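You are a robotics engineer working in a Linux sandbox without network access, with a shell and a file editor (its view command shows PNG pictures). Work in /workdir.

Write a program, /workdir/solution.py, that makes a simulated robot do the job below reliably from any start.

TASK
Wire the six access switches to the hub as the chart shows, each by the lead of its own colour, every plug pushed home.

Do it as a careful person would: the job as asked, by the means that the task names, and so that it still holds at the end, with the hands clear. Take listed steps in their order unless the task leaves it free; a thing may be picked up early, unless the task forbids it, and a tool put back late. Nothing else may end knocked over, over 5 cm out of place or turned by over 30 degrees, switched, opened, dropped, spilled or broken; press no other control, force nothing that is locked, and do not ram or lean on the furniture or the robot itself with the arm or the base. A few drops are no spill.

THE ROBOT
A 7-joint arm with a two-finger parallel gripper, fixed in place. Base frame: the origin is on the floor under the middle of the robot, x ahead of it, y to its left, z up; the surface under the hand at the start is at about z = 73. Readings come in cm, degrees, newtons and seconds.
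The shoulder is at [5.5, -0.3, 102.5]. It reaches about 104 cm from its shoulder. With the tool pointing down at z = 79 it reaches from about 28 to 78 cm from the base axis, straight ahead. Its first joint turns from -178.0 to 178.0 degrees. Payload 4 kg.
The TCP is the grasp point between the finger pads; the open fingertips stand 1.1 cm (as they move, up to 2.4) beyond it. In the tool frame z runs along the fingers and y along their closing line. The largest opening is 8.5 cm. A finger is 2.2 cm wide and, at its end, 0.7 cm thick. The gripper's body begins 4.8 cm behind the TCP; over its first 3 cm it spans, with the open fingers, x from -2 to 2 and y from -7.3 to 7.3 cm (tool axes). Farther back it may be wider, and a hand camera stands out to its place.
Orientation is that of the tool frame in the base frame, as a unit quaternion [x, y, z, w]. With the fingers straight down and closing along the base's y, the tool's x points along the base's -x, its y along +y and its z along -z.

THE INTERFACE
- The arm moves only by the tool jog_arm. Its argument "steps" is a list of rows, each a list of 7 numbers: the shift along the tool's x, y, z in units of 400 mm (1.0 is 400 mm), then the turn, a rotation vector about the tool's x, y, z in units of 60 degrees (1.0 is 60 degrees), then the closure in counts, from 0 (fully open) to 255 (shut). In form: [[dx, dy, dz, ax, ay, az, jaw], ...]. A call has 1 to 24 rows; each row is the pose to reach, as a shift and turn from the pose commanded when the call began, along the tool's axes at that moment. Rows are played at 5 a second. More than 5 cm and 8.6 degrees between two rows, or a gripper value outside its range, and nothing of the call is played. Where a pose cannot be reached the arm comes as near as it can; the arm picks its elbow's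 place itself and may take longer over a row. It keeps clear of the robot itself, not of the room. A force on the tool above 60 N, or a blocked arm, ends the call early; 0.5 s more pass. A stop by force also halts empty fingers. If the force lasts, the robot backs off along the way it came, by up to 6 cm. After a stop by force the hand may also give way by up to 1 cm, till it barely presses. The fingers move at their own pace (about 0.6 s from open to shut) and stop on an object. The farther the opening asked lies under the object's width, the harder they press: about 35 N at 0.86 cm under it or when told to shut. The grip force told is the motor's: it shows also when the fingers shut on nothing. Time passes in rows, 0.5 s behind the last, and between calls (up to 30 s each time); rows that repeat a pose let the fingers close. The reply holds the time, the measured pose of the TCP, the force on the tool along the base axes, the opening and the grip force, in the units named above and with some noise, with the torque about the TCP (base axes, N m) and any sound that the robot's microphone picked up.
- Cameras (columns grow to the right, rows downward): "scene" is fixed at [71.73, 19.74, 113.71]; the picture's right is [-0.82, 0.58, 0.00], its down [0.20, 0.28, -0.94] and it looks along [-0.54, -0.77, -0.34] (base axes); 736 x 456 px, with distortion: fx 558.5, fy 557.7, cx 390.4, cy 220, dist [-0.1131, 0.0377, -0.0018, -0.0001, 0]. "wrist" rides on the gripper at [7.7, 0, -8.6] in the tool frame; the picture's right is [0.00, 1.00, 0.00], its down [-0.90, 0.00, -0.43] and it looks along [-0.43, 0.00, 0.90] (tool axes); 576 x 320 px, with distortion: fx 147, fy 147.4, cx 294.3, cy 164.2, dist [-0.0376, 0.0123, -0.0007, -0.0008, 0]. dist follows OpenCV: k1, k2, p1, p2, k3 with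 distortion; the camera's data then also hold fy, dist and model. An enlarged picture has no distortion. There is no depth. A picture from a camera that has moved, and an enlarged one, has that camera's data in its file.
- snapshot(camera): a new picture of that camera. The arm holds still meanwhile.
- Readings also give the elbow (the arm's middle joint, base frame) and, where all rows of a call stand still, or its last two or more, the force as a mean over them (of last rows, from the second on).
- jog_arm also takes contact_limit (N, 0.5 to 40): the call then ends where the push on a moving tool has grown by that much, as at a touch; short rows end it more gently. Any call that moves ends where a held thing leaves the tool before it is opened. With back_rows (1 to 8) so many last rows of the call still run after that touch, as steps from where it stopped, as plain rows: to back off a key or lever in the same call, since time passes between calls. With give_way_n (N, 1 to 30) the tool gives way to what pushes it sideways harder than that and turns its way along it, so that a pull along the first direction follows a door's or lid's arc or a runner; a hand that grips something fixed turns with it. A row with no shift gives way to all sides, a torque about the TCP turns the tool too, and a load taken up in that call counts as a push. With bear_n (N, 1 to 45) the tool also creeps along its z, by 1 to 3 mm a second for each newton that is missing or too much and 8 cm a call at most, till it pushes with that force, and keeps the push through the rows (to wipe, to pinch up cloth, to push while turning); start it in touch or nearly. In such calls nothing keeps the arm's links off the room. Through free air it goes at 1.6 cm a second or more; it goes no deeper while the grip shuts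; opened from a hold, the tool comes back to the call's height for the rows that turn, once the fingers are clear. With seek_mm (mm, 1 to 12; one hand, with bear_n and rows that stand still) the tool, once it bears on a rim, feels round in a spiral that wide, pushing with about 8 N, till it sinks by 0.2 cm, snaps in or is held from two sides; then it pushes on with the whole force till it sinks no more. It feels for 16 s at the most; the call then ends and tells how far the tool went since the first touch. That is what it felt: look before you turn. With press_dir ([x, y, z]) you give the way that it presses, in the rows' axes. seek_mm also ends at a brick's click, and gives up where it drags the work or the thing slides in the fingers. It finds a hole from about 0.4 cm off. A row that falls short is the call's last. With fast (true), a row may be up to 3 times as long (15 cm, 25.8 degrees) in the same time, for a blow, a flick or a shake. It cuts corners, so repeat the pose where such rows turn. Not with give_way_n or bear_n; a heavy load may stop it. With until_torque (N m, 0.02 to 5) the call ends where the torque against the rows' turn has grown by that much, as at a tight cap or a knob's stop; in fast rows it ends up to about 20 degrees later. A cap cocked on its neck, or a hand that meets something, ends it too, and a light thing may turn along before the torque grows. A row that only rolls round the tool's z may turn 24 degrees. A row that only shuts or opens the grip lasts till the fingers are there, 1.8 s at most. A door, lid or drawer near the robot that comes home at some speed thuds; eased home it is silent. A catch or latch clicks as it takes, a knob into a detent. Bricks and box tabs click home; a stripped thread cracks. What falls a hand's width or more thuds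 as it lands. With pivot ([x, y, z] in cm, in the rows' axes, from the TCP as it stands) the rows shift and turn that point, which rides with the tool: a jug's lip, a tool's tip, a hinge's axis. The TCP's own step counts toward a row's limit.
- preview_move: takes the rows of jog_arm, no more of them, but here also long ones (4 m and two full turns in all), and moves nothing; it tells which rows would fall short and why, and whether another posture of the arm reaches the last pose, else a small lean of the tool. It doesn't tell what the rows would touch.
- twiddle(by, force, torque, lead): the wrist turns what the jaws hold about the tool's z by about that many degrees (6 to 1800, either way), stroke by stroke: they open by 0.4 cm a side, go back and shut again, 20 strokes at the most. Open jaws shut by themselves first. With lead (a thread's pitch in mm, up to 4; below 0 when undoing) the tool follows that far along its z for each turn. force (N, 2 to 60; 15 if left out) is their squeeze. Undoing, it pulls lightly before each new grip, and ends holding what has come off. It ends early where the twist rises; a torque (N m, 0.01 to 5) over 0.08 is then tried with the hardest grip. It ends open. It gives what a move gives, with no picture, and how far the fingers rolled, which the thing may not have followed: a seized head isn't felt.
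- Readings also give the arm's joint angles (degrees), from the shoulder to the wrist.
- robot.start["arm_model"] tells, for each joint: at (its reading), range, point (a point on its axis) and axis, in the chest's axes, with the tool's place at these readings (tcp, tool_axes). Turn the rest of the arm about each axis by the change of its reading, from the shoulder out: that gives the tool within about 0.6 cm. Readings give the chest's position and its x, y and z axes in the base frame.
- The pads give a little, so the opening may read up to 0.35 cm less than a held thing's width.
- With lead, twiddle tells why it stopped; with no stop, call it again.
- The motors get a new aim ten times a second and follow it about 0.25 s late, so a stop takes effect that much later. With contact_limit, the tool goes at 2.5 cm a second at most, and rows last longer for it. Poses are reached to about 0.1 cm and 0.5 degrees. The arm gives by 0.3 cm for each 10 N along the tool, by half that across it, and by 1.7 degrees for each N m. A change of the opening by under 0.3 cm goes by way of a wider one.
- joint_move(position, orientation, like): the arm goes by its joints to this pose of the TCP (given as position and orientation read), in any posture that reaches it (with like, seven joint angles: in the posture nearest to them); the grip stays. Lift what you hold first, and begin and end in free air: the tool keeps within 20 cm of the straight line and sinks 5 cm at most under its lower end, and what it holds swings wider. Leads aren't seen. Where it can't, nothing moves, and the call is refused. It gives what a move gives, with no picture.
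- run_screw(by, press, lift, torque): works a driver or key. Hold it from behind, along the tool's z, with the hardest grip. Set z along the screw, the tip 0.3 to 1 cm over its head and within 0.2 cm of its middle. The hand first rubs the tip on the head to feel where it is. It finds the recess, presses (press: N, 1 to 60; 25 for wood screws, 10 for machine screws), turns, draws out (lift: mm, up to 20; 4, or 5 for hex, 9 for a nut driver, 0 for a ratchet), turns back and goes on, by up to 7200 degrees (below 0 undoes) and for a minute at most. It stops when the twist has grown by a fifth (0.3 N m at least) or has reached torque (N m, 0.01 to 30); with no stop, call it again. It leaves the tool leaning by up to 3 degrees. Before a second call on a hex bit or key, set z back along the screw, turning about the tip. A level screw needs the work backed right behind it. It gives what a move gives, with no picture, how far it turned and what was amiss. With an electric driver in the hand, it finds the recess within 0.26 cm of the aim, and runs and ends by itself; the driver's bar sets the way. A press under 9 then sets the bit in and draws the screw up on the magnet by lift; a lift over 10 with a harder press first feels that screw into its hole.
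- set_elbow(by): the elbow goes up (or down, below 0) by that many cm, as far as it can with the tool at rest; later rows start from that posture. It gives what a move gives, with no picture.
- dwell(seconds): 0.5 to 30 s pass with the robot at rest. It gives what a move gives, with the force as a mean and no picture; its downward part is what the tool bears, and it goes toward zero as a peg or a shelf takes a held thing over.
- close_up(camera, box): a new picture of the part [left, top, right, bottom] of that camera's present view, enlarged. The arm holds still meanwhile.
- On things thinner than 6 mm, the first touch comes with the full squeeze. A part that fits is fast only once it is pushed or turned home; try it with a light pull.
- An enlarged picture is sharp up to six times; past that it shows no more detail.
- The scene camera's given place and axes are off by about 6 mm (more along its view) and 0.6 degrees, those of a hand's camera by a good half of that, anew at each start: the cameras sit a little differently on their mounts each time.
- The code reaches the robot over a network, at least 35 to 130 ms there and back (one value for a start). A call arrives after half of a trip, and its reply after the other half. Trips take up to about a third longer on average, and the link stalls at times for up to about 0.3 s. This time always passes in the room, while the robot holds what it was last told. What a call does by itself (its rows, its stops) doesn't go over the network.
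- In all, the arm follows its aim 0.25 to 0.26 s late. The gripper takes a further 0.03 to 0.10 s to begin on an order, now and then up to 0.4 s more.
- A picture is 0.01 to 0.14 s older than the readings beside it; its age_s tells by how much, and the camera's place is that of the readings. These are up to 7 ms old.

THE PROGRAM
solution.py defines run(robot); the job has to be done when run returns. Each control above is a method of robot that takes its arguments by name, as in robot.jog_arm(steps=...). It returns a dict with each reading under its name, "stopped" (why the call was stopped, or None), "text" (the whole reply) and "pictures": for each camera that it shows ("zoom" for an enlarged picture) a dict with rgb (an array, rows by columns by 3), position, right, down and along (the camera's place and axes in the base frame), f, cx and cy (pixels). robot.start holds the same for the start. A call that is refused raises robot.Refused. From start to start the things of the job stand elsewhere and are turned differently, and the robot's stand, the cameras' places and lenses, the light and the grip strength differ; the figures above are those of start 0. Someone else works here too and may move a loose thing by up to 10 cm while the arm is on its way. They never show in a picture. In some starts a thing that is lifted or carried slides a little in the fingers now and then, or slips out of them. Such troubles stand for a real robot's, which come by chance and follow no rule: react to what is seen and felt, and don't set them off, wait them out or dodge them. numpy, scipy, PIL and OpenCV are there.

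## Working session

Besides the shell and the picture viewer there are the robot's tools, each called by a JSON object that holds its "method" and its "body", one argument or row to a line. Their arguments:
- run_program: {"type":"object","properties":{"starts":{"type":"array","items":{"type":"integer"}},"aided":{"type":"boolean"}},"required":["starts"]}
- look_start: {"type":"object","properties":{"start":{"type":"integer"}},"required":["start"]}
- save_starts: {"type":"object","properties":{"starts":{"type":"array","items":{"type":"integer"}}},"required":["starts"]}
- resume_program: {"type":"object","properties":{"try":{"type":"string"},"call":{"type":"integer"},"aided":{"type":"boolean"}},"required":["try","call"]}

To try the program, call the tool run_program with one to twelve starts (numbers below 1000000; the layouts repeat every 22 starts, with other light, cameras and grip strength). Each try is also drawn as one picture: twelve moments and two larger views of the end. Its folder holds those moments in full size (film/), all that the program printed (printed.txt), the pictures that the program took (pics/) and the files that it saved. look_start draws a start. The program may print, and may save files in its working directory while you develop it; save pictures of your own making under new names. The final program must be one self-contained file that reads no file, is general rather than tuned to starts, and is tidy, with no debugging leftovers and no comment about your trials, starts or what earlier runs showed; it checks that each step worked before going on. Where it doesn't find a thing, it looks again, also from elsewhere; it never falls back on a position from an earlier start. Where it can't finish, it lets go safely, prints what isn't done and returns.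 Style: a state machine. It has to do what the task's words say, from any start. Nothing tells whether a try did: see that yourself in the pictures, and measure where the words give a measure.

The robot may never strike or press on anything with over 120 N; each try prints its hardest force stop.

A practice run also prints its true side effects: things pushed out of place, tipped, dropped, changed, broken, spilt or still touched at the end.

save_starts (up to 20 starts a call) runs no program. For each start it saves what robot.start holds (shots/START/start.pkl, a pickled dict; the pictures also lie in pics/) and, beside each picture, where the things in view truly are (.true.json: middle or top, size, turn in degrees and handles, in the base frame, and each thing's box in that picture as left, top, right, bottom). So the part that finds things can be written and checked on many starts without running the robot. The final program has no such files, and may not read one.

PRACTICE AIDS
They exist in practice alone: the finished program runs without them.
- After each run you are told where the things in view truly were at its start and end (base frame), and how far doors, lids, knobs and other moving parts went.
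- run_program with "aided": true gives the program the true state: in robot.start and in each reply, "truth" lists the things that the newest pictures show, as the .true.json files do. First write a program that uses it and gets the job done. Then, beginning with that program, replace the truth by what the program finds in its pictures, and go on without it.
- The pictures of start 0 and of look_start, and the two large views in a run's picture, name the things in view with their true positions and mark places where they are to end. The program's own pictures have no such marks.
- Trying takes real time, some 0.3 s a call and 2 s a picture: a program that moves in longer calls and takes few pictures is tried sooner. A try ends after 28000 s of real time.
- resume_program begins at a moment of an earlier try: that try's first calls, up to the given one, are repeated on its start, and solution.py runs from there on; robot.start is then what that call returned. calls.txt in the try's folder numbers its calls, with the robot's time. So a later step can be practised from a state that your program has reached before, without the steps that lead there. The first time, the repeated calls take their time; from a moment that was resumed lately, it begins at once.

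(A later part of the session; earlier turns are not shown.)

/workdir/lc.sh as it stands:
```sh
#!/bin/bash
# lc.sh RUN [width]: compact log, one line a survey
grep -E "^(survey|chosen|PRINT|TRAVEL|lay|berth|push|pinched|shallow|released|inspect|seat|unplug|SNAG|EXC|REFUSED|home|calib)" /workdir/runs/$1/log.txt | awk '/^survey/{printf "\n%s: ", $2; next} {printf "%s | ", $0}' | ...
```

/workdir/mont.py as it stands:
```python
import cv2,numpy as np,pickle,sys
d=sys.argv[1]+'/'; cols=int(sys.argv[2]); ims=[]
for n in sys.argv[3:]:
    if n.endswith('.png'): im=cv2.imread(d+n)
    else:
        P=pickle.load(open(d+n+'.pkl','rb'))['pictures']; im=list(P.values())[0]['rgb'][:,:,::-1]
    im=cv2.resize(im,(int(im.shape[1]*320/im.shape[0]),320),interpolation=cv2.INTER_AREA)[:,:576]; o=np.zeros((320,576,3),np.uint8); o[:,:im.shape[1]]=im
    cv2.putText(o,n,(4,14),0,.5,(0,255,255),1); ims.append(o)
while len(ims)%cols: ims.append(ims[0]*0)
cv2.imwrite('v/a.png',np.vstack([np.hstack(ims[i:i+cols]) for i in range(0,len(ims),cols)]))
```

```bash
cd /workdir; ./lc.sh 047_start348 200 | tail -26; sed -n '1,/^def plan_pinch/p' src/f_room.py
```

```text
14: FREE yellow [24.8 25.7 2.6] to None cost 2.68 tilt 12 | REFUSED it found no way there; nothing moved | 
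15: REFUSED it found no way there; nothing moved | REFUSED it found no way there; nothing moved | 
16: FREE yellow [22.1 25.2 2.4] to None cost 1.51 tilt 0 | REFUSED it found no way there; nothing moved | REFUSED it found no way there; nothing moved | 
17: REFUSED it found no way there; nothing moved | REFUSED it found no way there; nothing moved | 
18: PICK yellow [32. 22.7 2.4] to 8 cost 0.98 tilt 50 | PRINT yellow lead: something is in the fingers' way | 
19: PICK yellow [32.1 22.8 2.4] to 8 cost 1.25 tilt 50 | PRINT yellow lead: something is in the fingers' way | 
20: PICK yellow [32. 22.7 2.4] to 8 cost 1.17 tilt 50 | PRINT yellow lead: something is in the fingers' way | 
21: PINCH yellow [34.1 19.7 2.5] to None cost 2.32 tilt 45 | PRINT yellow lead: something is in the fingers' way | 
22: PINCH yellow [32.9 20.3 2.5] to None cost 1.88 tilt 45 | PRINT yellow lead: something is in the fingers' way | 
23: PINCH yellow [31.9 20.8 3.2] to None cost 1.43 tilt 45 | PRINT yellow lead: something is in the fingers' way | 
24: PICK yellow [31.9 22.8 2.4] to 8 cost 1.08 tilt 50 | PRINT yellow lead: something is in the fingers' way | 
25: PICK yellow [31.9 22.9 2.4] to 8 cost 1.14 tilt 50 | PRINT yellow lead: something is in the fingers' way | 
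26: PICK yellow [31.9 22.9 2.4] to 8 cost 1.17 tilt 50 | PRINT yellow lead: something is in the fingers' way | 
27: PINCH yellow [31.4 22.4 3.4] to None cost 4.88 tilt 25 | pinched 0.0 | PRINT yellow lead: the fingers missed the cable | 
28: PICK yellow [29.6 23.8 2.4] to 8 cost 1.87 tilt 50 | PRINT yellow lead: something is in the fingers' way | 
29: PICK yellow [29.5 23.7 2.4] to 8 cost 1.87 tilt 50 | PRINT yellow lead: something is in the fingers' way | 
30: PICK yellow [29.5 23.7 2.4] to 8 cost 1.87 tilt 50 | PRINT yellow lead: something is in the fingers' way | 
31: PINCH yellow [29.3 23.4 3.4] to None cost 4.49 tilt 25 | pinched 0.0 | PRINT yellow lead: the fingers missed the cable | 
32: PICK yellow [28.2 24. 2.4] to 8 cost 1.87 tilt 50 | PRINT yellow lead: the fingers did not shut on the plug alone | 
33: PICK yellow [29.4 24.4 2.4] to 8 cost 0.07 tilt 50 | PRINT yellow lead: something is in the fingers' way | 
34: PICK yellow [29.3 24.4 2.4] to 8 cost 0.07 tilt 50 | PRINT yellow lead: something is in the fingers' way | 
35: PICK yellow [29.2 24.4 2.4] to 8 cost 0.07 tilt 50 | BL 0 tilt 40 | push 0.09 snap | push -0.02 snap | rel gap None | 
36: PICK yellow [-9.3 8.9 2.8] to None cost 0.0 tilt 0 | shallow 1.06 | lay (([ 9. , 14. , 2.8]), 20) over -2.3 | 
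37: PICK yellow [-3.3 9.5 2.4] to 3 cost 0.16 tilt 50 | BL 0 tilt 40 | push 0.05 snap | push 0.05 snap | rel gap -0.05 | 
38: inspect 0 35 {8: 0.04, 9: 0.08, 6: 0.04} | inspect 0 35 {0: 0.08, 1: 0.08, 2: 0.08, 3: 0.06, 4: 0.1, 5: 0.08} | inspect 15 35 {10: 0.08, 11: 0.1, 7: 0.12} | home [0, 1, 2, 3, 4, 5, 6, 7, 8, 9, 10,

# ---------------------------------------------------------------- room for the hand

def hand_balls(width):
    """Balls that fill the hand and its mouth: centres in the tool frame, radii, and which are fingertips."""
    half = width / 2
    finger = [(x, half + 0.35, z, 0.35) for x in (0.28, 0.82) for z in (2.1, 1.6, 1.05, 0.5)]
    finger += [(0.55, half + 0.7, -0.2, 0.7), (0.55, half + 0.75, -1.2, 0.75), (0.6, half + 1.2, -2.0, 0.85),
               (1.1, 0.7 * half + 0.9, -3.5, 1.0), (1.1, 0.4 * half + 1.2, -5.2, 1.0), (0.4, 4.6, -7.3, 1.5)]
    finger += [(0.4, y, z, 0.9) for y, z in np.linspace((half + 2.4, -2.7), (5.5 + 0.25 * half, -6.4), 5)]
    balls = [(sx * x, sy * y, z, r) for x, y, z, r in finger for sx in (-1, 1) for sy in (-1, 1)]
    balls += [(0, y, -7.4, 2.2) for y in (-2.4, 0, 2.4)] + [(0, 0, z, 3.9) for z in (-11.5, -14)]
    balls += [(0, 0, z, 4.9) for z in range(-17, -38, -4)] + [(8, 0, -9.7, 2.0), (5.5, 0, -11, 1.3)]
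    balls += [(-4.1, y, z, 1.6) for y in (-1.3, 0, 1.3) for z in (-9.7, -11.4)]
    balls += [(6, y, -15.5, 2.4) for y in (-3, 0, 3)]
    balls += [(x, 0, z, 0.5) for x in (-0.5, 0.5) for z in (1.2, 0, -1.2, -2.4)]
    balls = np.array(balls, float)
    return balls[:, :3], balls[:, 3], balls[:, 3] < 0.5


def box_distance(points, low, high):
    return np.linalg.norm(np.maximum(np.maximum(np.subtract(low, points), np.subtract(points, high)), 0), axis=-1)


def post_distance(points, top, radius):
    offset = points - top
    return np.hypot(np.maximum(np.hypot(offset[..., 0], offset[..., 1]) - radius, 0), np.maximum(offset[..., 2], 0))


class Room:
    """What the hand has to keep off: the firm things, and the leads, which give way."""

    def __init__(self, bench, chart, taken, cables, arches):
        self.bench, self.chart, self.taken, self.cables, self.arches = bench, chart, taken, cables, arches
        leads = [np.vstack(both) for both in zip(cables, arches)]
        self.trees = [cKDTree(points) for points in leads]
        self.top = max([bench.table_z, *(np.sort(points[:, 2])[-5] for points in leads if len(points) > 5)])

    def with_cables(self, cables):
        return Room(self.bench, self.chart, self.taken, [np.vstack(both) for both in zip(self.cables, cables)],
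                    self.arches)

    def without_flat_cables(self):
        return Room(self.bench, self.chart, self.taken,
                    [points[points[:, 2] > self.bench.table_z + 1.2] for points in self.cables], self.arches)

    def clearance(self, points, but=None):
        """Distance to the hub, the switches, the chart and the standing plugs but the one in socket `but`."""
        bench = self.bench
        local = bench.local(points)
        folded = np.concatenate([np.abs(local[..., :1]), local[..., 1:]], -1)
        distances = [self.chart.clearance(points) - 0.4, box_distance(local, *HUB_BOX), box_distance(folded, *HUB_FEET)]
        for cap, socket in zip(bench.caps, bench.local(bench.sockets[6:])):
            distances.append(post_distance(points, cap, CAP_RADIUS + 0.5))
            distances.append(box_distance(local - socket, *BLOCK_BOX))
        for index in self.taken - {but}:
            top = bench.sockets[index] + (BARREL_LENGTH + RELIEF_LENGTH) * UP
            distances.append(post_distance(points, top, BARREL_RADIUS))
        return np.min(distances, 0)

    def hand_clearance(self, poses, width, but=None):
        """The least gap between hand and firm things; the fingertips may come nearer, and touch the table."""
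        centres, radii, tips = hand_balls(width)
        points = np.array([pose.to_base(centres) for pose in poses])
        gaps = self.clearance(points, but) - radii + 0.2 * tips
        return min(gaps.min(), (points[..., 2] - radii)[:, ~tips].min() - self.bench.table_z)

    def lead_distance(self, points, but=None):
        return np.min([tree.query(points, distance_upper_bound=8)[0].clip(max=8)
                       for colour, tree in enumerate(self.trees) if colour != but], 0)

    def brush(self, poses, width, but=None):
        """How deep the hand dips into leads other than the one of colour `but`, summed over these poses."""
        centres, radii, _ = hand_balls(width)
        points = np.array([pose.to_base(centres) for pose in poses])
        return np.maximum(radii - self.lead_distance(points, but), 0).max(1).sum()

    def pinch_gap(self, pose, width, but):
        """The gap between other leads and the space that the fingertips sweep as they shut."""
        span = np.linspace(-width / 2 - 0.7, width / 2 + 0.7, 13)
        points = [(x, y, z) for x in np.linspace(-1.05, 1.05, 6) for y in span for z in (2.35, 1.9, 1.4, 0.9)]
        return self.lead_distance(pose.to_base(points), but).min()

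    def snare_gap(self, pose, width, but):
        """The gap between other leads and the way down of the fingers' mouth: what crosses that gets caught."""
        mouth = pose.to_base([(0, y, FINGER_CORNER[2]) for y in np.linspace(-width / 2, width / 2, 5)])
        return self.lead_distance(mouth + np.arange(2, 24, 0.5)[:, None, None] * UP, but).min()


# ---------------------------------------------------------------- planning

def plan_route(arm, chart, goal, posture, height):
    """Poses with their postures that lead up to `height`, across and down to a goal, keeping off the chart."""
    centres, radii, _ = hand_balls(arm.width)

    def misses(joints, even, place):
        pose = arm.hand_at(joints)
        points = pose.to_base(centres)
        crowding = [height - 3 - (points[:, 2] - radii).min(),
                    2.5 - (chart.clearance(points) - radii).min() if chart else 0,
                    (pose.tilt - 65) / 10, *(np.abs(joints) - JOINT_LIMITS) / 2]
        return np.r_[pose.place - place, (joints - even) / 8, 3 * np.maximum(crowding, 0)]

    count = int(max(np.linalg.norm(goal.place - arm.pose.place) / 16, np.abs(posture - arm.joints).max() / 35)) + 1
    route = []
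    for share in np.linspace(0, 1, count + 1):
        even = arm.joints + share * (posture - arm.joints)
        place = arm.pose.place + share * (goal.place - arm.pose.place)
        joints = least_squares(misses, even, args=(even, np.r_[place[:2], max(place[2], height)]), ftol=1e-3).x
        route.append((arm.hand_at(joints), joints))
    return [step for step in route if not step[0].is_near(arm.pose, 2, 6) and not step[0].is_near(goal, 2, 6)] \
        + [(goal, posture)]


@dataclass
class Grasp:
    """A pose of the hand, its opening, how hard it is to get there, and the plug as it will sit in the tool frame."""
    pose: Pose
    width: float
    cost: float
    held: Plug = None


def tip_corner(tilt):
    """The fingertips' lower corner in the tool frame."""
    return FINGER_CORNER * [np.clip(tilt / 20, -1, 1), 1, 1]


def nominal_hold(colour, angle, behind):
    """A plug in the tool frame at `angle` to the fingers, whose corner is `behind` its face and flush with its side."""
    way = turn(LEFT, angle) @ UP
    return Plug(colour, FINGER_CORNER + behind * way + BARREL_RADIUS * np.cross(LEFT, way), way)


def opening(skew, play):
    """How wide the fingers open to come down skew on a plug."""
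    return (2 * BARREL_RADIUS + 2.2 * abs(np.sin(np.radians(skew)))) / np.cos(np.radians(skew)) + play


def reach_cost(arm, room, pose, width, colour):
    """What it takes to bring the open fingers down to a pose on a lead; inf if they can't get there."""
    descent = [pose.shifted(height * UP) for height in (0, 1.5, 4, 8)]
    gap = room.pinch_gap(pose, width, colour)
    if gap < 0.18:
        return np.inf
    strain, firm = arm.strain(descent[0], descent[-1]), room.hand_clearance(descent, width)
    snare = room.snare_gap(pose, width, colour)
    if strain >= 1 or firm < 0.3 or snare < 0.5:
        return np.inf
    return 2 * strain ** 2 + max(0.8 - firm, 0) + 8 * max(0.5 - gap, 0) + 2 * max(1.2 - snare, 0) \
        + 0.7 * room.brush(descent, width, colour)


def plan_grasp(arm, room, plug, holds):
    """The best way to take a loose plug so that it can be plugged in, or None.

    `holds` gives a cost for each angle between plug and fingers.  These may come `skew` to the plug, as they turn it
    into line when they shut.
    """
    def choice_cost(choice):
        skew, angle, behind, play = choice
        return abs(skew) / 20 + holds[angle] + abs(behind - 2.1) + 0.6 * (1.4 - play)

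    best = None
    for choice in sorted(product((0, 12, -12, 24, -24, 36, -36), holds, (2.1, 1.8, 2.35), (1.4, 0.9, 0.55)),
                         key=choice_cost):
        if best and choice_cost(choice) > best.cost - 0.1:
            break
        skew, angle, behind, play = choice
        tilt = 90 + plug.pitch - angle
        width = opening(skew, play)
        held = nominal_hold(plug.colour, angle, behind)
        pose = Pose.holding(held.at(-behind), plug.at(-behind), heading(plug.way) + skew, tilt)
        pose = pose.shifted(max(room.bench.table_z - pose.to_base(tip_corner(tilt))[2], 0) * UP)
        cost = choice_cost(choice) + reach_cost(arm, room, pose, width, plug.colour)
        if cost < (best.cost if best else np.inf):
            best = Grasp(pose, width, cost, held)
    return best


def plan_shallow_grasp(arm, room, plug):
    """The best way to shift a plug with the fingertips, or None.

    They keep above the cables that lie beside it, unless the hand has to lean towards the shoulder to reach it.
    """
    table_z, above, best = room.bench.table_z, room.without_flat_cables(), None
    for lean, skew, behind, play, flip in product((0, 13), (0, 15, -15, 30, -30, 45, -45), (1.4, 0.7, 2.1), (1.2, 0.6),
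                                                  (0, 180)):
        cost = lean / 10 + abs(skew) / 20 + abs(behind - 1.4) + 0.6 * (1.2 - play) + flip / 360
        if best and cost > best.cost - 0.1:
            continue
        middle = plug.at(-behind)
        tips = np.r_[middle[:2], max(middle[2] - BARREL_RADIUS, table_z + 2 * CABLE_RADIUS)]
        axes = turn(level(heading(middle - arm.shoulder) - 90), lean) @ tool_axes(heading(plug.way) + skew + flip, 0)
        pose, width = Pose(tips - axes @ tip_corner(0), axes), opening(skew, play)
        cost += reach_cost(arm, room if lean else above, pose, width, plug.colour)
        if cost < (best.cost if best else np.inf):
            way = level(heading(plug.way) + skew)
            best = Grasp(pose, width, cost, Plug(plug.colour, middle + behind * way, way).seen_from(pose))
    return best


def on_fingertips(place, axes, height):
    """The shut hand with these axes over a place, with its lowest corner at this height."""
    return Pose(np.r_[place[:2], height + np.abs(axes[2, :2]) @ [1.1, 0.9]] - axes @ tip_corner(0), axes)


def winding_stroke(arm, room, grasp, home):
    """Poses that fold a caught cable towards the chart's corner, poses that wind it there, and the cm that this gains.

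    The cable stays straight, as its slack would push the chart.  The fingers lean off the card, bear on its side, take
    it back to where the chart `home` stood, and turn as far as the wrist does.  Where that gains nothing, they only
    fold the cable.  Places are complex numbers here: outward and forward from where the cable goes in.
    """
    chart, start = room.chart, grasp.pose
    crossing = chart.crossing(room.cables[grasp.held.colour])
    side = chart.side_of(crossing)
    places = np.array([start.to_base(tip_corner(0)), chart.corner(side), home.corner(side)]) - crossing
    first, bearing, last = places @ (side * chart.across + 1j * chart.forward) + [0, BEARING, BEARING]
    last = bearing + (last - bearing) / max(abs(last - bearing) / 2, 1)
    stretched = max(overhang(grasp.held) - np.angle(first) / 2.5, bearing.real) + 1.5j
    pointing = 0.27 * side * chart.across - 0.49 * chart.forward - UP
    lean = Rotation.align_vectors([pointing], [start.axes[:, 2]])[0].as_rotvec()
    folded = max(85 - side * wrap(heading(start.axes @ grasp.held.way) - heading(-chart.forward)), 30)
    taut = folded + max((stretched - bearing).real / WINDING_RATE, 50)

    def pose_at(angle, place, share=1.0):
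        axes = Rotation.from_rotvec(share * lean).as_matrix() @ start.axes @ turn(UP, -side * angle)
        return on_fingertips(crossing + place.real * side * chart.across + place.imag * chart.forward, axes,
                             room.bench.table_z + 0.05 + np.sin(np.pi * share))

    fold = [pose_at(share * folded, first * (stretched / first) ** share, share)
            for share in np.linspace(0, 1, int(folded / 10) + 1)]
    wind = [pose_at(angle, np.interp(angle, (folded, taut, taut + 70), (stretched, bearing, last)))
            for angle in np.arange(folded + 10, 360, 10)]
    while fold and arm.strain(start, *fold, *wind) >= 1:
        (wind or fold).pop()
    gain = WINDING_RATE * (folded + 10 * len(wind) - taut)
    return (fold, wind, gain) if gain > 1 else (fold[:-2], [], 0)


def unwinding(room, start, angle):
    """Poses that unwind a cable that was wound by this angle, drawing it away from the chart's corner."""
    chart = room.chart
    side, tips = chart.side_of(start.place), start.to_base(tip_corner(0))
    shift = (WINDING_RATE * angle + 2.5) * unit(side * chart.across + 1.5 * chart.forward)
    return [on_fingertips(tips + share * shift, start.axes @ turn(UP, side * share * (angle + 30)),
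                          room.bench.table_z + 0.3) for share in np.linspace(0, 1, angle // 10 + 4)]


def plan_freeing(arm, room, colour):
    """The best way to pinch a caught cable in front of the chart for winding it out, or None."""
    chart, points, best = room.chart, room.cables[colour], None
    crossing = chart.crossing(points)
    line = trace_cable(points[~chart.is_behind(points)], crossing)
    lengths = lengths_along(np.vstack([crossing - CABLE_RADIUS * UP, line]))[1:]
    slacks = lengths - np.linalg.norm(chart.corner(chart.side_of(crossing)) - crossing) - BEARING.real - 1
    for index in np.flatnonzero((slacks[1:-1] > -0.5) & (slacks[1:-1] < 8)) + 1:
        point, way = line[index], unit(line[index - 1] - line[index + 1])
        corner = np.r_[point[:2], max(point[2] - 1.2, room.bench.table_z)]
        for skew, tilt, width, flip in product((0, 25, -25, 45, -45), (0, 12, 24, -12, -24), (2.2, 1.3), (0, 180)):
            cost = abs(slacks[index]) / 4 + abs(skew) / 45 + abs(tilt) / 20 + 0.5 * (2.2 - width)
            if best and cost > best.cost - 0.1:
                continue
            pose = Pose.holding(tip_corner(5 * tilt), corner, heading(way) + skew + flip, tilt)
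            held = held_cable(colour, pose, heading(way) + skew, lengths[index])
            grasp = Grasp(pose, width + abs(skew) / 30, cost, held)
            grasp.cost += reach_cost(arm, room, pose, grasp.width, colour)
            if grasp.cost < (best.cost if best else np.inf):
                fold, wind, gain = winding_stroke(arm, room, grasp, chart)
                grasp.cost += 0.7 * max(4.5 - gain, 0)
                log("  freeing", round(slacks[index], 1), skew, tilt, width, flip, round(grasp.cost, 2), round(gain, 1), len(fold), len(wind))
                if len(fold + wind) > 5 and (best is None or grasp.cost < best.cost):
                    best = grasp
    return best


def held_cable(colour, pose, yaw, length):
    """In the tool frame, a plug at the end of a cable that leaves the fingertips level, in this direction."""
    face = pose.to_base(tip_corner(0)) + 0.2 * UP + (length + RELIEF_LENGTH + BARREL_LENGTH) * level(yaw)
    return Plug(colour, face, level(yaw)).seen_from(pose)


def plan_pinch(arm, room, colour, line, anchor, tried):
```

```bash
cd /workdir; cat sv.py; cat src/x_dev.py; cat t42.py; cat t12.py; sed -n '/def choose/,/def plan_pick/p' src/g_job.py | tail -8
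```

```text
from dev import *
# sv.py run view n1 n2 ...  : flattened survey views
run=sys.argv[1]; k=int(sys.argv[2]); ims=[]
for n in sys.argv[3:]:
    arm,b,ch,vs,home=state(run,int(n))
    sh=Sheet(b.point(0,0,0.5),b.across,-b.away,(-44,44),(-32,13),0.115)
    im=vs[k].sample(sh.grid()); cv2.putText(im,n,(4,16),0,.6,(255,255,0),2); ims.append(im)
if len(ims)%2: ims.append(ims[0]*0)
save(np.vstack([np.hstack(ims[i:i+2]) for i in range(0,len(ims),2)]))
import pickle, time
np.set_printoptions(precision=3, suppress=True, linewidth=250)
_LOG = []
_N = [0]
_T0 = time.time()
def log(*a):
    _LOG.append(" ".join(str(x) for x in a))
    with open("log.txt", "a") as f: f.write(_LOG[-1] + "\n")
_print = print
def print(*a):
    log("PRINT", *a); _print(*a)
def clock(arm): return f"t={arm.reply.get('clock')} real={time.time()-_T0:.0f}"
def keep_survey(job, views):
    _N[0] += 1
    log("survey", _N[0])
    pickle.dump(dict(home=dict(job.plugged), views=[dict(jpg=cv2.imencode('.png', v.rgb[:, :, ::-1])[1], position=v.told_place, right=v.told_axes[0], down=v.told_axes[1], along=v.told_axes[2], f=v.focal[0], cx=v.centre[0], cy=v.centre[1]) for v in views]), open(f"survey{_N[0]:02d}.pkl", "wb"))
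def film(job, tag):
    b = job.bench
    z = zoom_on(job.robot, "scene", job.scene, [b.point(x, y, z) for x in (-36, 36) for y in (-8, 22) for z in (0, 16)])
    cv2.imwrite(f"f{_N[0]:02d}_{tag}.png", z["rgb"][:, :, ::-1])

def log_hold(arm, guess, plug):
    if plug is None: return log("hold", None, "w", arm.width)
    change, normal = plug.at(PIN_LENGTH) - guess.at(PIN_LENGTH), np.cross(arm.pose.axes[:, 1], guess.way)
    log("hold", "tip", np.round([change @ guess.way, change @ normal, change @ arm.pose.axes[:, 1]], 2), "tilt", np.degrees([plug.way @ normal, plug.way @ arm.pose.axes[:, 1]]).round(1), "fit", round(plug.score, 2), "w", arm.width)

def peek(job, tag):
    ch = job.chart_home
    z = zoom_on(job.robot, "scene", job.scene, [ch.point(x, 0) + y * ch.forward + h * UP for x in (10, 33) for y in (-5, 6) for h in (-1, 4)])
    cv2.imwrite(f"p_{job.setbacks['free']}{tag}.png", z["rgb"][:, :, ::-1])
from dev import *
def mk(a):
    run,n=a.split(':'); n=int(n)
    arm,b,ch,vs,home=state(run,n); L=Leads(vs,b,ch,set(home.values())); room=Room(b,ch,set(home),L.points,L.arches)
    j=Job.__new__(Job); j.arm,j.bench,j.chart,j.leads,j.room,j.plugged=arm,b,ch,L,room,home; j.setbacks=Counter(); j.tried=[]; j.doubtful=set(); j.checked=set(); j.chart_home=ch
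    return j
if __name__=='__main__':
  for a in sys.argv[1:]:
    j=mk(a); b=j.bench; room=j.room
    c=3
    for p in j.loose_plugs(c):
        for sock in (9,None):
            g=j.plan_pick(room,p,sock)
            if not g: print(a,b.local(p.middle),sock,None); continue
            print(a,b.local(p.middle).round(1),sock,'cost',round(g.cost,2),'tilt',round(g.pose.tilt),'yaw',round(wrap(g.pose.yaw-heading(b.across))),'brush',[round(room.brush([g.pose.shifted(h*UP)],g.width,c),1) for h in (0,1.5,4,8,12)])
from dev import *
for a in sys.argv[1:]:
    run,n=a.split(':'); n=int(n)
    arm,b,ch,vs,home=state(run,n); t=time.time(); L=Leads(vs,b,ch,set(home.values())); room=Room(b,ch,set(home),L.points,L.arches); print('==',a,'leads',round(time.time()-t,1),{COLOURS[k]:[COLOURS[o] for o in c] for k,c in enumerate(L.covered_by) if c})
    j=Job.__new__(Job); j.arm,j.bench,j.chart,j.leads,j.room,j.plugged=arm,b,ch,L,room,home; j.setbacks=Counter(); j.chart_home=ch; j.tried=[]; j.doubtful=set(); j.checked=set()
    print('astray',[COLOURS[c] for c in range(6) if j.is_astray(c)],[len(l) for l in L.lines]); t=time.time(); s=j.choose(); print(round(time.time()-t,1))
    if s is State.UNPLUG: del j.plugged[j.socket]; j.socket=None
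    if s in (State.PICK,State.PINCH,State.UNPLUG):
        g=j.grasp.pose.shifted(8*UP)
        t=time.time(); q=arm.best_posture(g,j.grasp.pose)[0]; r=plan_route(arm,ch,g,q,89); print('route',round(time.time()-t,2),len(r),q.round())
        arm.pose,arm.joints=r[-1]
        if j.socket is not None:
            t=time.time(); p=plan_plugging(arm,room,j.socket,j.grasp.held).pose; so=stand_off(b,p); q=arm.best_posture(so,p)[0]; r=plan_route(arm,ch,so,q,88); print('berth',round(time.time()-t,2),round(wrap(p.yaw-heading(b.away))))
            for p,q in r: print('    ',b.local(p.place).round(),q.round(),round(wrap(p.yaw-heading(b.away))),round(angle_between(p.axes[:,2],-UP)))
        else:
            t=time.time(); p=j.plan_put_down(j.colour,j.grasp.pose,j.grasp.held); print("virtual",p and b.local(j.grasp.held.carried_to(p).face),"lay",round(time.time()-t,1),p and (b.local(p.place),wrap(p.yaw-heading(b.across))))
        if best is None:
            return State.SURVEY if self.again("no move", 2) else State.PARK
        state, self.plug, self.socket, self.grasp = best
        self.setbacks["astray", self.colour] += self.is_astray(self.colour)
        log("chosen", state.name, COLOURS[self.colour], self.bench.local(self.grasp.pose.place).round(1), "to", self.socket, "cost", round(self.grasp.cost, 2), "tilt", round(self.grasp.pose.tilt))
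        return state

    def plan_pick(self, room, plug, socket):
```

```bash
cd /workdir; python3 sv.py 047_start348 2 18 19 22 33; awk '/^survey 18/{f=1} /^survey 20/{f=0} f' runs/047_start348/log.txt | cut -c1-200; grep -n "" runs/047_start348/calls.txt | sed -n '1,3p' | cut -c1-200
```

```text
survey 18
STATE CHOOSE t=1356.5 real=1903
  rank yellow 21.2 set()
  move yellow 0.0 PICK (array([33.7, 21.9,  0.5]), -32, 0) (3.0, 0.98, -2.3)
chosen PICK yellow [32.  22.7  2.4] to 8 cost 0.98 tilt 50
STATE PICK t=1356.5 real=1903
look 8 2 [ -22.   70.    9.   47.   45.   67. -105.]
refit [-0.06 -0.15 -0.11] z 0.44 pitch 0.9 yaw -1.8 fit 0.92
regrasp (1.14, 3.0, 50)
down [0.03 0.13 0.49] w 3.0 3.0 [-0.9  0.7  1.7] True
PRINT yellow lead: something is in the fingers' way
STATE SURVEY t=1390.4 real=1925
chart match 846 869 857
survey 19
STATE CHOOSE t=1410.0 real=1947
  rank yellow 22.3 set()
  move yellow 1.5 PICK (array([33.7, 21.9,  0.5]), -34, 0) (3.0, 1.25, -2.3)
  move yellow 4.0 PICK (array([33.7, 21.9,  0.5]), -34, 0) (2.3, 1.82, -2.3)
chosen PICK yellow [32.1 22.8  2.4] to 8 cost 1.25 tilt 50
STATE PICK t=1410.0 real=1948
look 8 2 [ -22.   71.   10.   43.   44.   70. -105.]
refit [-0.06 -0.03  0.05] z 0.6 pitch 0.4 yaw 1.1 fit 0.96
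regrasp (1.13, 3.0, 50)
down [0.03 0.04 0.44] w 3.0 3.0 [ 0.1 -0.9  1.1] True
PRINT yellow lead: something is in the fingers' way
STATE SURVEY t=1440.7 real=1969
chart match 844 869 854
1:1 2.5 s joint_move
2:2 4.6 s joint_move
3:3 6.7 s joint_move
```

View /workdir/v/a.png

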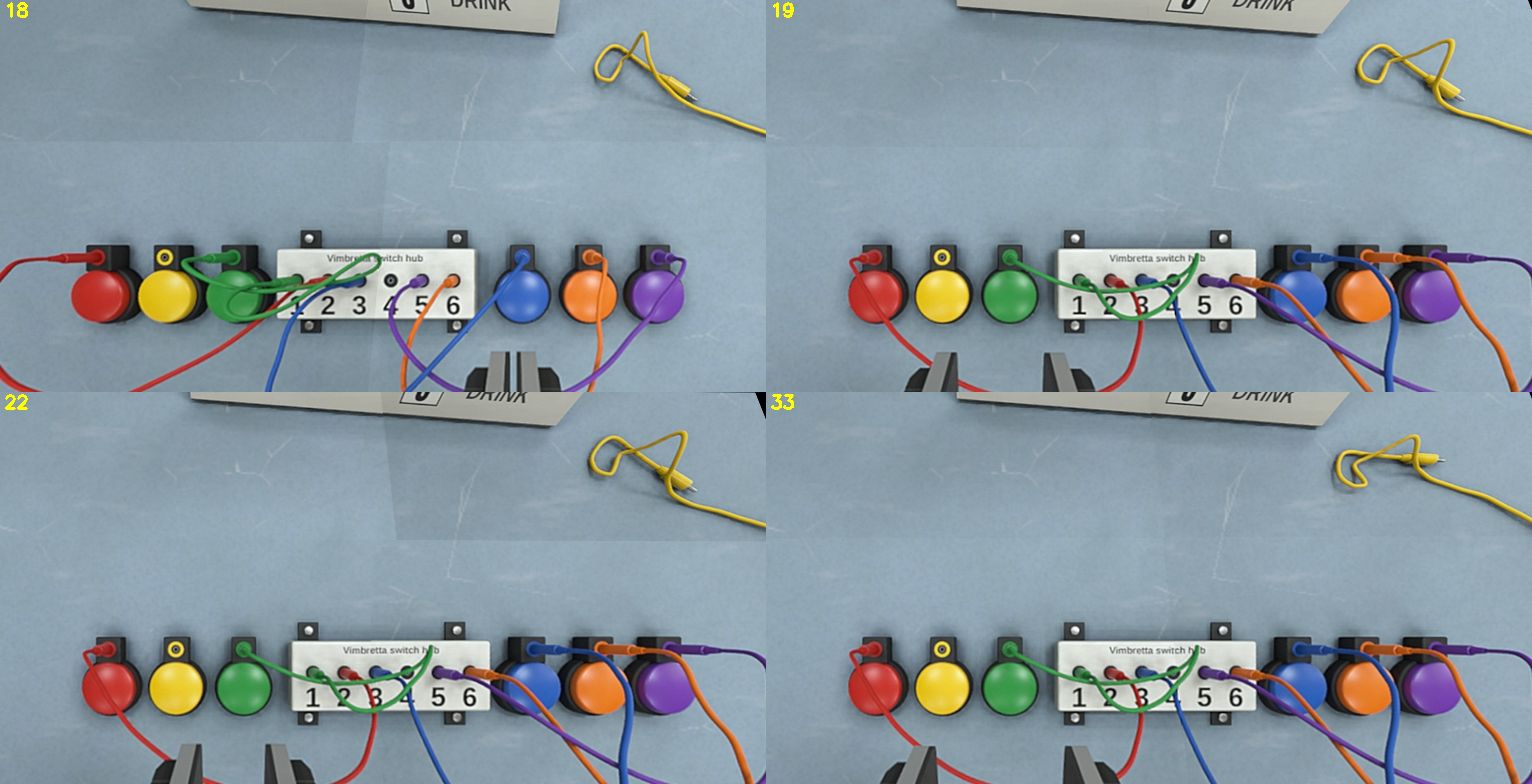

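```bash
cd /workdir; python3 mont.py runs/047_start436 4 p_300.png p_3080.png p_3120.png p_3160.png p_3200.png p_3240.png p_3250.png p_3u.png p_3z.png p_3s2a.png p_3s2b.png p_3s3b.png; awk '/^survey 16/{f=1} /^survey 21/{f=0} f' runs/047_start436/log.txt | grep -v "^  freeing" | cut -c1-200
```

```text
survey 16
STATE CHOOSE t=1256.1 real=1629
STATE STRAIGHTEN t=1256.1 real=1629
straightened False [ 0.7 -0.5  3.1]
STATE READ_CHART t=1289.5 real=1683
afar [61.10426991131392, -17.84608966119079, 73.74039983740893, -82.23448067248665, {0: 1, 2: 3, 3: 0, 4: 2, 1: 5, 5: 4}]
chart [62.30126481769099, -17.262174803886605, 73.93381358774126, -82.43979403409578]
wiring {0: 1, 2: 3, 3: 0, 4: 2, 1: 5, 5: 4} 0 50
STATE SURVEY t=1294.3 real=1694
chart match 788 795 796
survey 17
STATE CHOOSE t=1310.0 real=1718
STATE STRAIGHTEN t=1310.0 real=1718
straightened False [ 0.4  0.1 -0.3]
STATE READ_CHART t=1338.4 real=1744
afar [64.21577100610766, -18.0979548147498, 73.76878763906399, -88.93804128134646, {0: 1, 2: 3, 3: 0, 4: 2, 1: 5, 5: 4}]
chart [65.51246011484045, -17.512422441302245, 73.8952614590933, -88.97138482578488]
wiring {0: 1, 2: 3, 3: 0, 4: 2, 1: 5, 5: 4} 0 50
STATE SURVEY t=1342.8 real=1753
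chart match 772 788 779
survey 18
STATE CHOOSE t=1356.7 real=1774
  rank yellow 21.9 set()
  move yellow 15 FREE None (3.7, 2.61, 5.9)
chosen FREE yellow [11.9 26.6  2.4] to None cost 2.61 tilt 0
STATE FREE t=1356.7 real=1784
down [-0.06 -0.03  0.27] w 3.72 3.7 [-0.3 -0.8  1.1] True
PRINT yellow lead: something is in the fingers' way
STATE SURVEY t=1403.5 real=1813
chart match 770 788 776
survey 19
STATE CHOOSE t=1430.7 real=1845
  rank yellow 23.1 set()
  move yellow 15 FREE None (3.7, 2.43, 6.0)
chosen FREE yellow [11.8 26.5  2.4] to None cost 2.43 tilt 0
STATE FREE t=1430.7 real=1858
down [-0.05 -0.    0.3 ] w 3.72 3.7 [ 0.1 -0.6  2.2] True
PRINT yellow lead: something is in the fingers' way
STATE SURVEY t=1477.9 real=1882
chart match 770 788 774
survey 20
STATE CHOOSE t=1504.8 real=1905
  rank yellow 24.3 set()
  move yellow 15 FREE None (3.7, 1.34, 6.5)
chosen FREE yellow [11.3 26.6  2.4] to None cost 1.34 tilt 0
STATE FREE t=1504.8 real=1909
down [ 0.03 -0.08  0.32] w 3.72 3.7 [-0.4 -0.5  1.5] True
PRINT yellow lead: something is in the fingers' way
STATE SURVEY t=1542.0 real=1930
chart match 771 788 782
```

View /workdir/v/a.png

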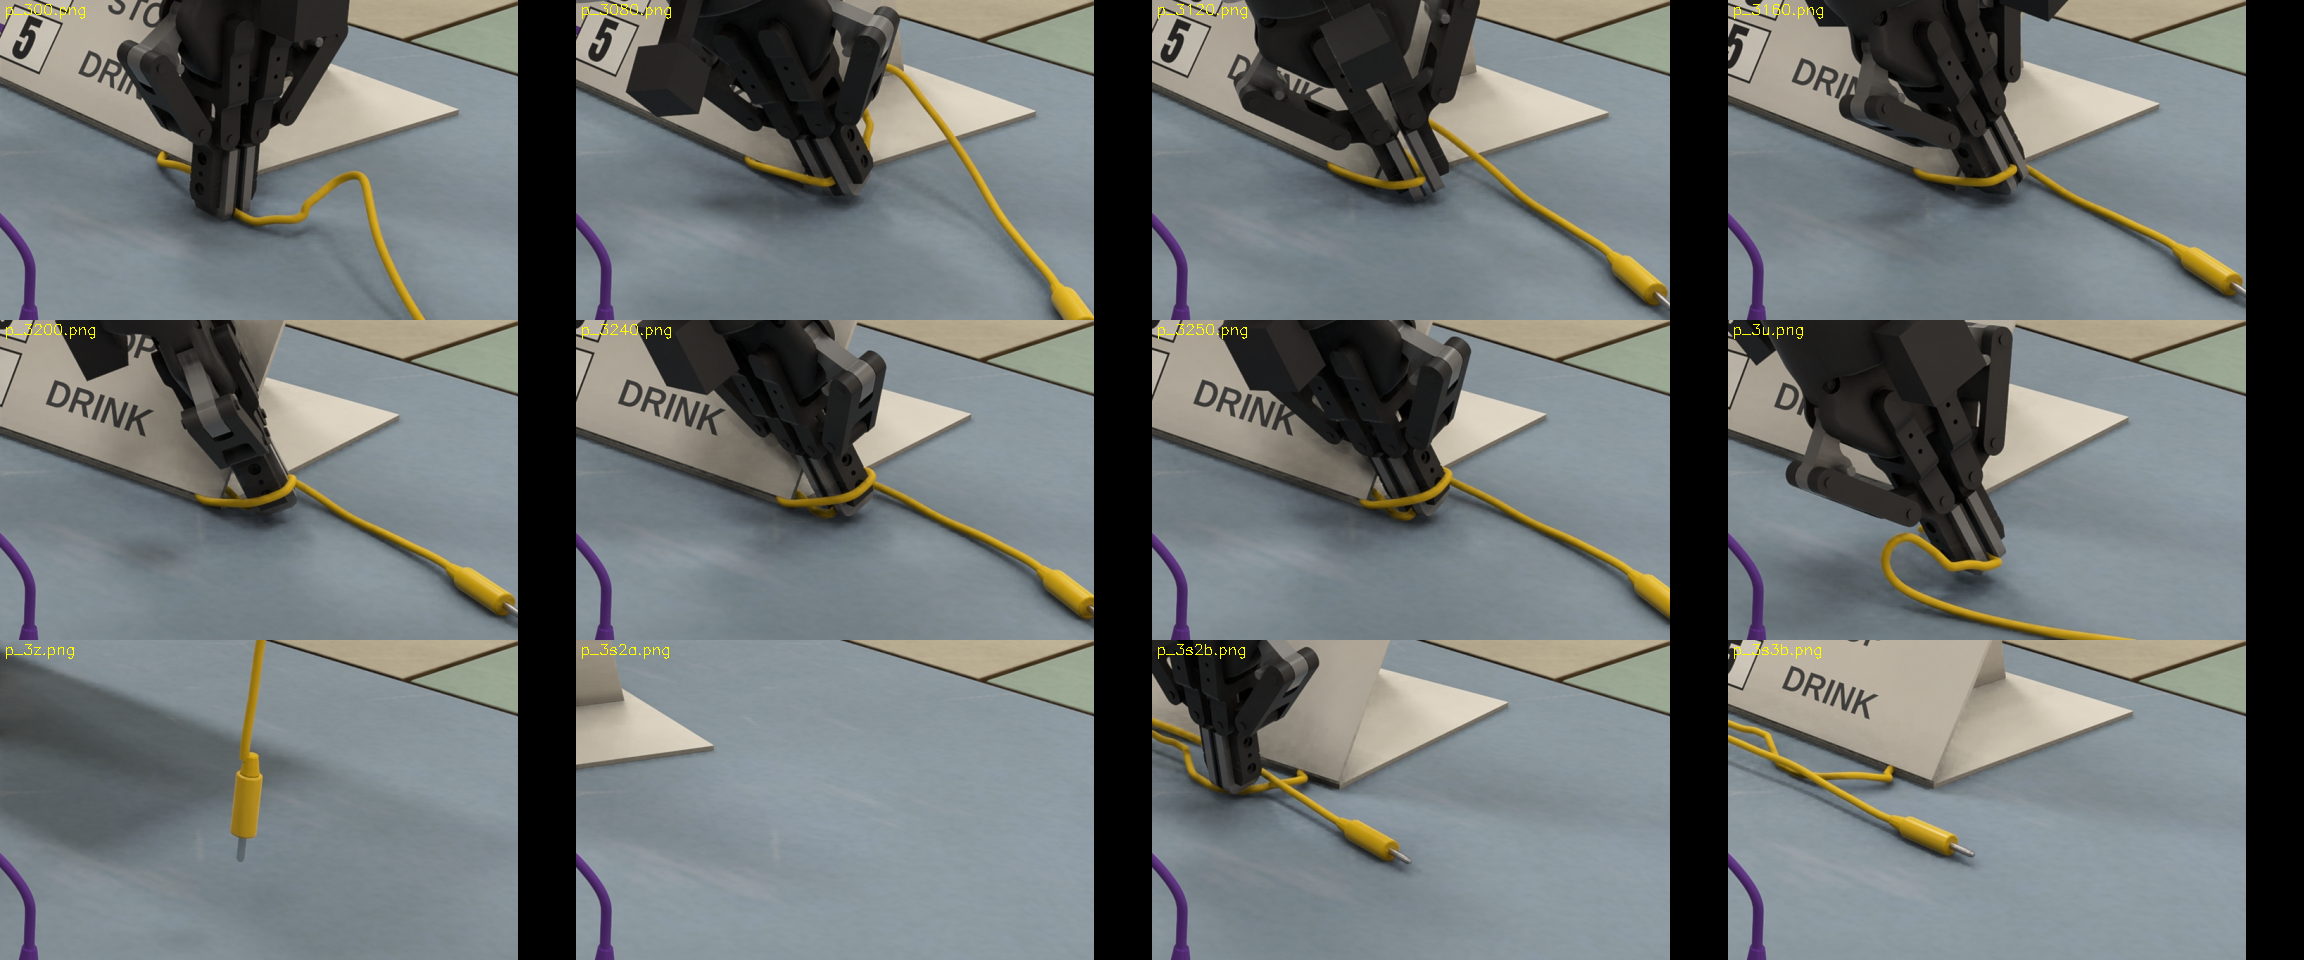

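```bash
cd /workdir; cat dev.py; sed -n '/^class Leads/,/^def [a-z]/p' src/e_leads.py; grep -n "^def \|^class " src/e_leads.py; sed -n '/^def cables_near/,/^def [a-z]/p' src/e_leads.py; python3 sv.py 047_start436 2 18 20
```

```text
import json,glob,re,pickle,time,os,sys
for f in sorted(glob.glob('/workdir/src/[a-w]_*.py')): exec(compile(open(f).read(),f,'exec'))
def log(*a):
    if a[0]!="softness": print(*a)
np.set_printoptions(precision=3,suppress=True,linewidth=200)
def load(f,mount=None):
    d=json.load(open(f[:-4]+'.json')); d['rgb']=cv2.imread(f)[:,:,::-1].copy(); v=View(d,mount); v.name=os.path.basename(f); return v
def pics(run,mount=None): return [load(f,mount) for f in sorted(glob.glob(f'/workdir/runs/{run}/pics/*.png'),key=lambda f:int(os.path.basename(f).split('_')[0]))]
def printed(run,key):
    for l in open(f'/workdir/runs/{run}/log.txt'):
        if l.startswith(key+' '): return np.array(eval(l[len(key)+1:]))
def save(im,n='a'): cv2.imwrite(f'/workdir/v/{n}.png',np.ascontiguousarray(im[:,:,::-1]))
def state(run,n):
    mount=printed(run,'mount'); b=Bench(printed(run,'sockets')); c=printed(run,'chart'); ch=Chart(c[:3],c[3]); ch.wiring={0:1,2:3,3:0,4:2,1:5,5:4}
    d=pickle.load(open(f'/workdir/runs/{run}/survey{n:02d}.pkl','rb'))
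    vs=[View({**p,'rgb':cv2.imdecode(p['jpg'],1)[:,:,::-1].copy()},mount) for p in d['views']]
    s=int(run.split('start')[1]); st=pickle.load(open(f'/workdir/shots/{s%22}/start.pkl','rb'))
    class R: start=st
    return Arm(R),b,ch,vs,d['home']
class Leads:
    """The leads in three views from above: for each its points, its middle line, its plugs and what lies on it."""

    def __init__(self, views, bench, chart, standing):
        self.views, self.bench = views, bench
        for view in views:
            self.blank_fixed_colours(view, bench, chart)
        self.arches = [self.arch(colour) if colour in standing else np.empty((0, 3)) for colour in range(len(COLOURS))]
        self.points, self.plugs = [], []
        for colour in range(len(COLOURS)):
            points, girth = self.carve(colour)
            keep = (chart.clearance(points) > 0.7) | (points[:, 2] < bench.table_z + 1.3)
            self.points.append(thinned(points[keep], 0.25))
            self.plugs.append(self.find_plugs(colour, points[keep], girth[keep]))
        self.lines = [whole_line(points) for points in self.points]
        hidden = [hidden_stretches(points, line) for points, line in zip(self.points, self.lines)]
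        self.covered_by = [{other for other, points in enumerate(self.points)
                            if other != colour and len(stretch) and cKDTree(points).query(stretch)[0].min() < 0.45}
                           for colour, stretch in enumerate(hidden)]
        self.points = [np.vstack(both) for both in zip(self.points, hidden)]

    @staticmethod
    def blank_fixed_colours(view, bench, chart):
        """Takes the caps, their socket rings and the chart's discs out of a view's colour labels."""
        circle = np.array([level(yaw) for yaw in range(0, 360, 20)])
        for colour in range(len(COLOURS)):
            cap = bench.caps[colour] + (CAP_RADIUS + 0.15) * circle
            shapes = [np.vstack([cap, cap - 1.1 * UP]), bench.sockets[6 + colour] + (RING_OUTER + 0.15) * circle]
            shapes += [middle + 2.1 * circle[:, :2] @ [chart.across, chart.upward] for middle, _ in chart.marks()]
            blank = np.zeros(view.labels.shape, np.uint8)
            for shape in shapes:
                if view.sees(shape).any():
                    cv2.fillConvexPoly(blank, cv2.convexHull(np.rint(view.project(shape)).astype(np.int32)), 1)
            view.labels[(blank > 0) & (view.labels == colour)] = BLANKED - colour

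    def sight_lines(self, view, colour, heights):
        """Points at these heights over the bench that have the colour in one view."""
        rays = view.rays(np.argwhere(view.labels == colour)[:, ::-1])
        rays = rays[rays[:, 2] < -0.3]
        ground = self.bench.local(view.place + rays * (self.bench.table_z - view.place[2]) / rays[:, 2:])
        rays = rays[(np.abs(ground[:, 0]) < 75) & (ground[:, 1] > -25) & (ground[:, 1] < 50)]
        depths = (self.bench.table_z + heights - view.place[2]) / rays[:, 2:]
        return (view.place + rays[:, None] * depths[..., None]).reshape(-1, 3)

    def arch(self, colour):
        """Points in the air that have the colour in two views, where a cap, the hand or its edge blinds the third."""
        found = []
        for first, second, third in permutations(self.views):
            points = self.sight_lines(first, colour, np.arange(5, 19.5, 0.4))
            points = points[second.lookup(second.labels, points, -1) == colour]
            right, down = ((third.project(points) - third.centre) / third.focal).T
            found.append(points[(third.lookup(third.labels, points, BLANKED - colour) == BLANKED - colour)
                                | (down > 0.08) & (np.abs(right) < 0.5)])
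        return thinned(np.vstack(found), 0.4)

    def carve(self, colour):
        """Points that have the colour in all views, and the least half-width in cm that it has there."""
        masks = [(view.labels == colour).astype(np.uint8) for view in self.views]
        points = self.sight_lines(self.views[0], colour, np.r_[np.arange(0.1, 4, 0.15), np.arange(4, 20, 0.25)])
        for view, mask in zip(self.views[1:], masks[1:]):
            points = points[view.lookup(mask, points, 0) > 0]
        girth = np.full(len(points), np.inf)
        for view, mask in zip(self.views, masks):
            depth = cv2.distanceTransform(cv2.morphologyEx(mask, cv2.MORPH_CLOSE, disc(2)), cv2.DIST_L2, 5) - 0.5
            girth = np.minimum(girth, view.lookup(depth, points, 0) / view.scale(points))
        return points, girth

    def find_plugs(self, colour, points, girth):
        ways = np.array([np.cos(pitch) * level(yaw) + np.sin(pitch) * UP for yaw in range(0, 360, 10)
                         for pitch in np.radians([-85, -60, -40, -20, 0, 20, 40])])
        ahead = BARREL_LENGTH / 2 + np.arange(-1.0, 1.01, 0.25)
        plugs = []
        for _ in range(5):
            if not len(points) or girth.max() < 0.27:
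                break
            near = np.linalg.norm(points - points[girth.argmax()], axis=1)
            core = (near < 1.5) & (girth > 0.75 * girth.max())
            middle = points[core].mean(0)
            faces = (middle + ahead[:, None, None] * ways).reshape(-1, 3)
            guesses = np.tile(ways, (len(ahead), 1))
            likeness = plug_likeness(self.views, colour, faces, guesses)
            best = likeness.argmax()
            used = near < 1.5
            if likeness[best] > 0.45:
                plug = fit_loose_plug(self.views, Plug(colour, faces[best], guesses[best]))
                likeness = plug_likeness(self.views, colour, plug.face[None], plug.way[None])[0]
                plug.score = min(likeness, plug.score + 0.15)
                if plug.score > 0.55 and all(np.linalg.norm(plug.middle - p.middle) > 1.0 for p in plugs):
                    plugs.append(plug)
                    used |= distance_to_segment(points, plug.face, plug.tail) < 1.1
            points, girth = points[~used], girth[~used]
        return sorted(plugs, key=lambda plug: -plug.score)[:2]


def trace_cable(points, start):
3:def outline_table(sides, ends):
20:class Plug:
51:def chroma(rgb):
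56:def colourfulness(rgb, view, colour):
62:def plug_likeness(views, colour, faces, ways):
76:def plug_outline(plug, eye, held):
87:def outline_edges(view, plug, search, held):
107:def fit_plug(views, plug, side, spread, searches, held=False):
135:def fit_loose_plug(views, plug):
140:def fit_held_plug(view, plug, side, steady):
163:def socket_is_bare(views, socket):
169:def standing_gap(view, socket, colour):
191:def settled(plug, table_z, doubt):
200:class Leads:
294:def trace_cable(points, start):
311:def lengths_along(line):
315:def whole_line(points):
321:def hidden_stretches(points, line):
329:def cables_near(views, place, table_z):
337:def thinned(points, cell):
345:def distance_to_segment(points, a, b):
def cables_near(views, place, table_z):
    """For each colour the points round a place that have it in all these views."""
    span = np.arange(-4.5, 4.5, 0.15)
    grid = np.stack(np.meshgrid(place[0] + span, place[1] + span, np.arange(table_z + 0.1, place[2] + 1.2, 0.15)), -1)
    labels = np.array([view.lookup(view.labels, grid, -1) for view in views])
    return [grid[(labels == colour).all(0)] for colour in range(len(COLOURS))]


def thinned(points, cell):
```

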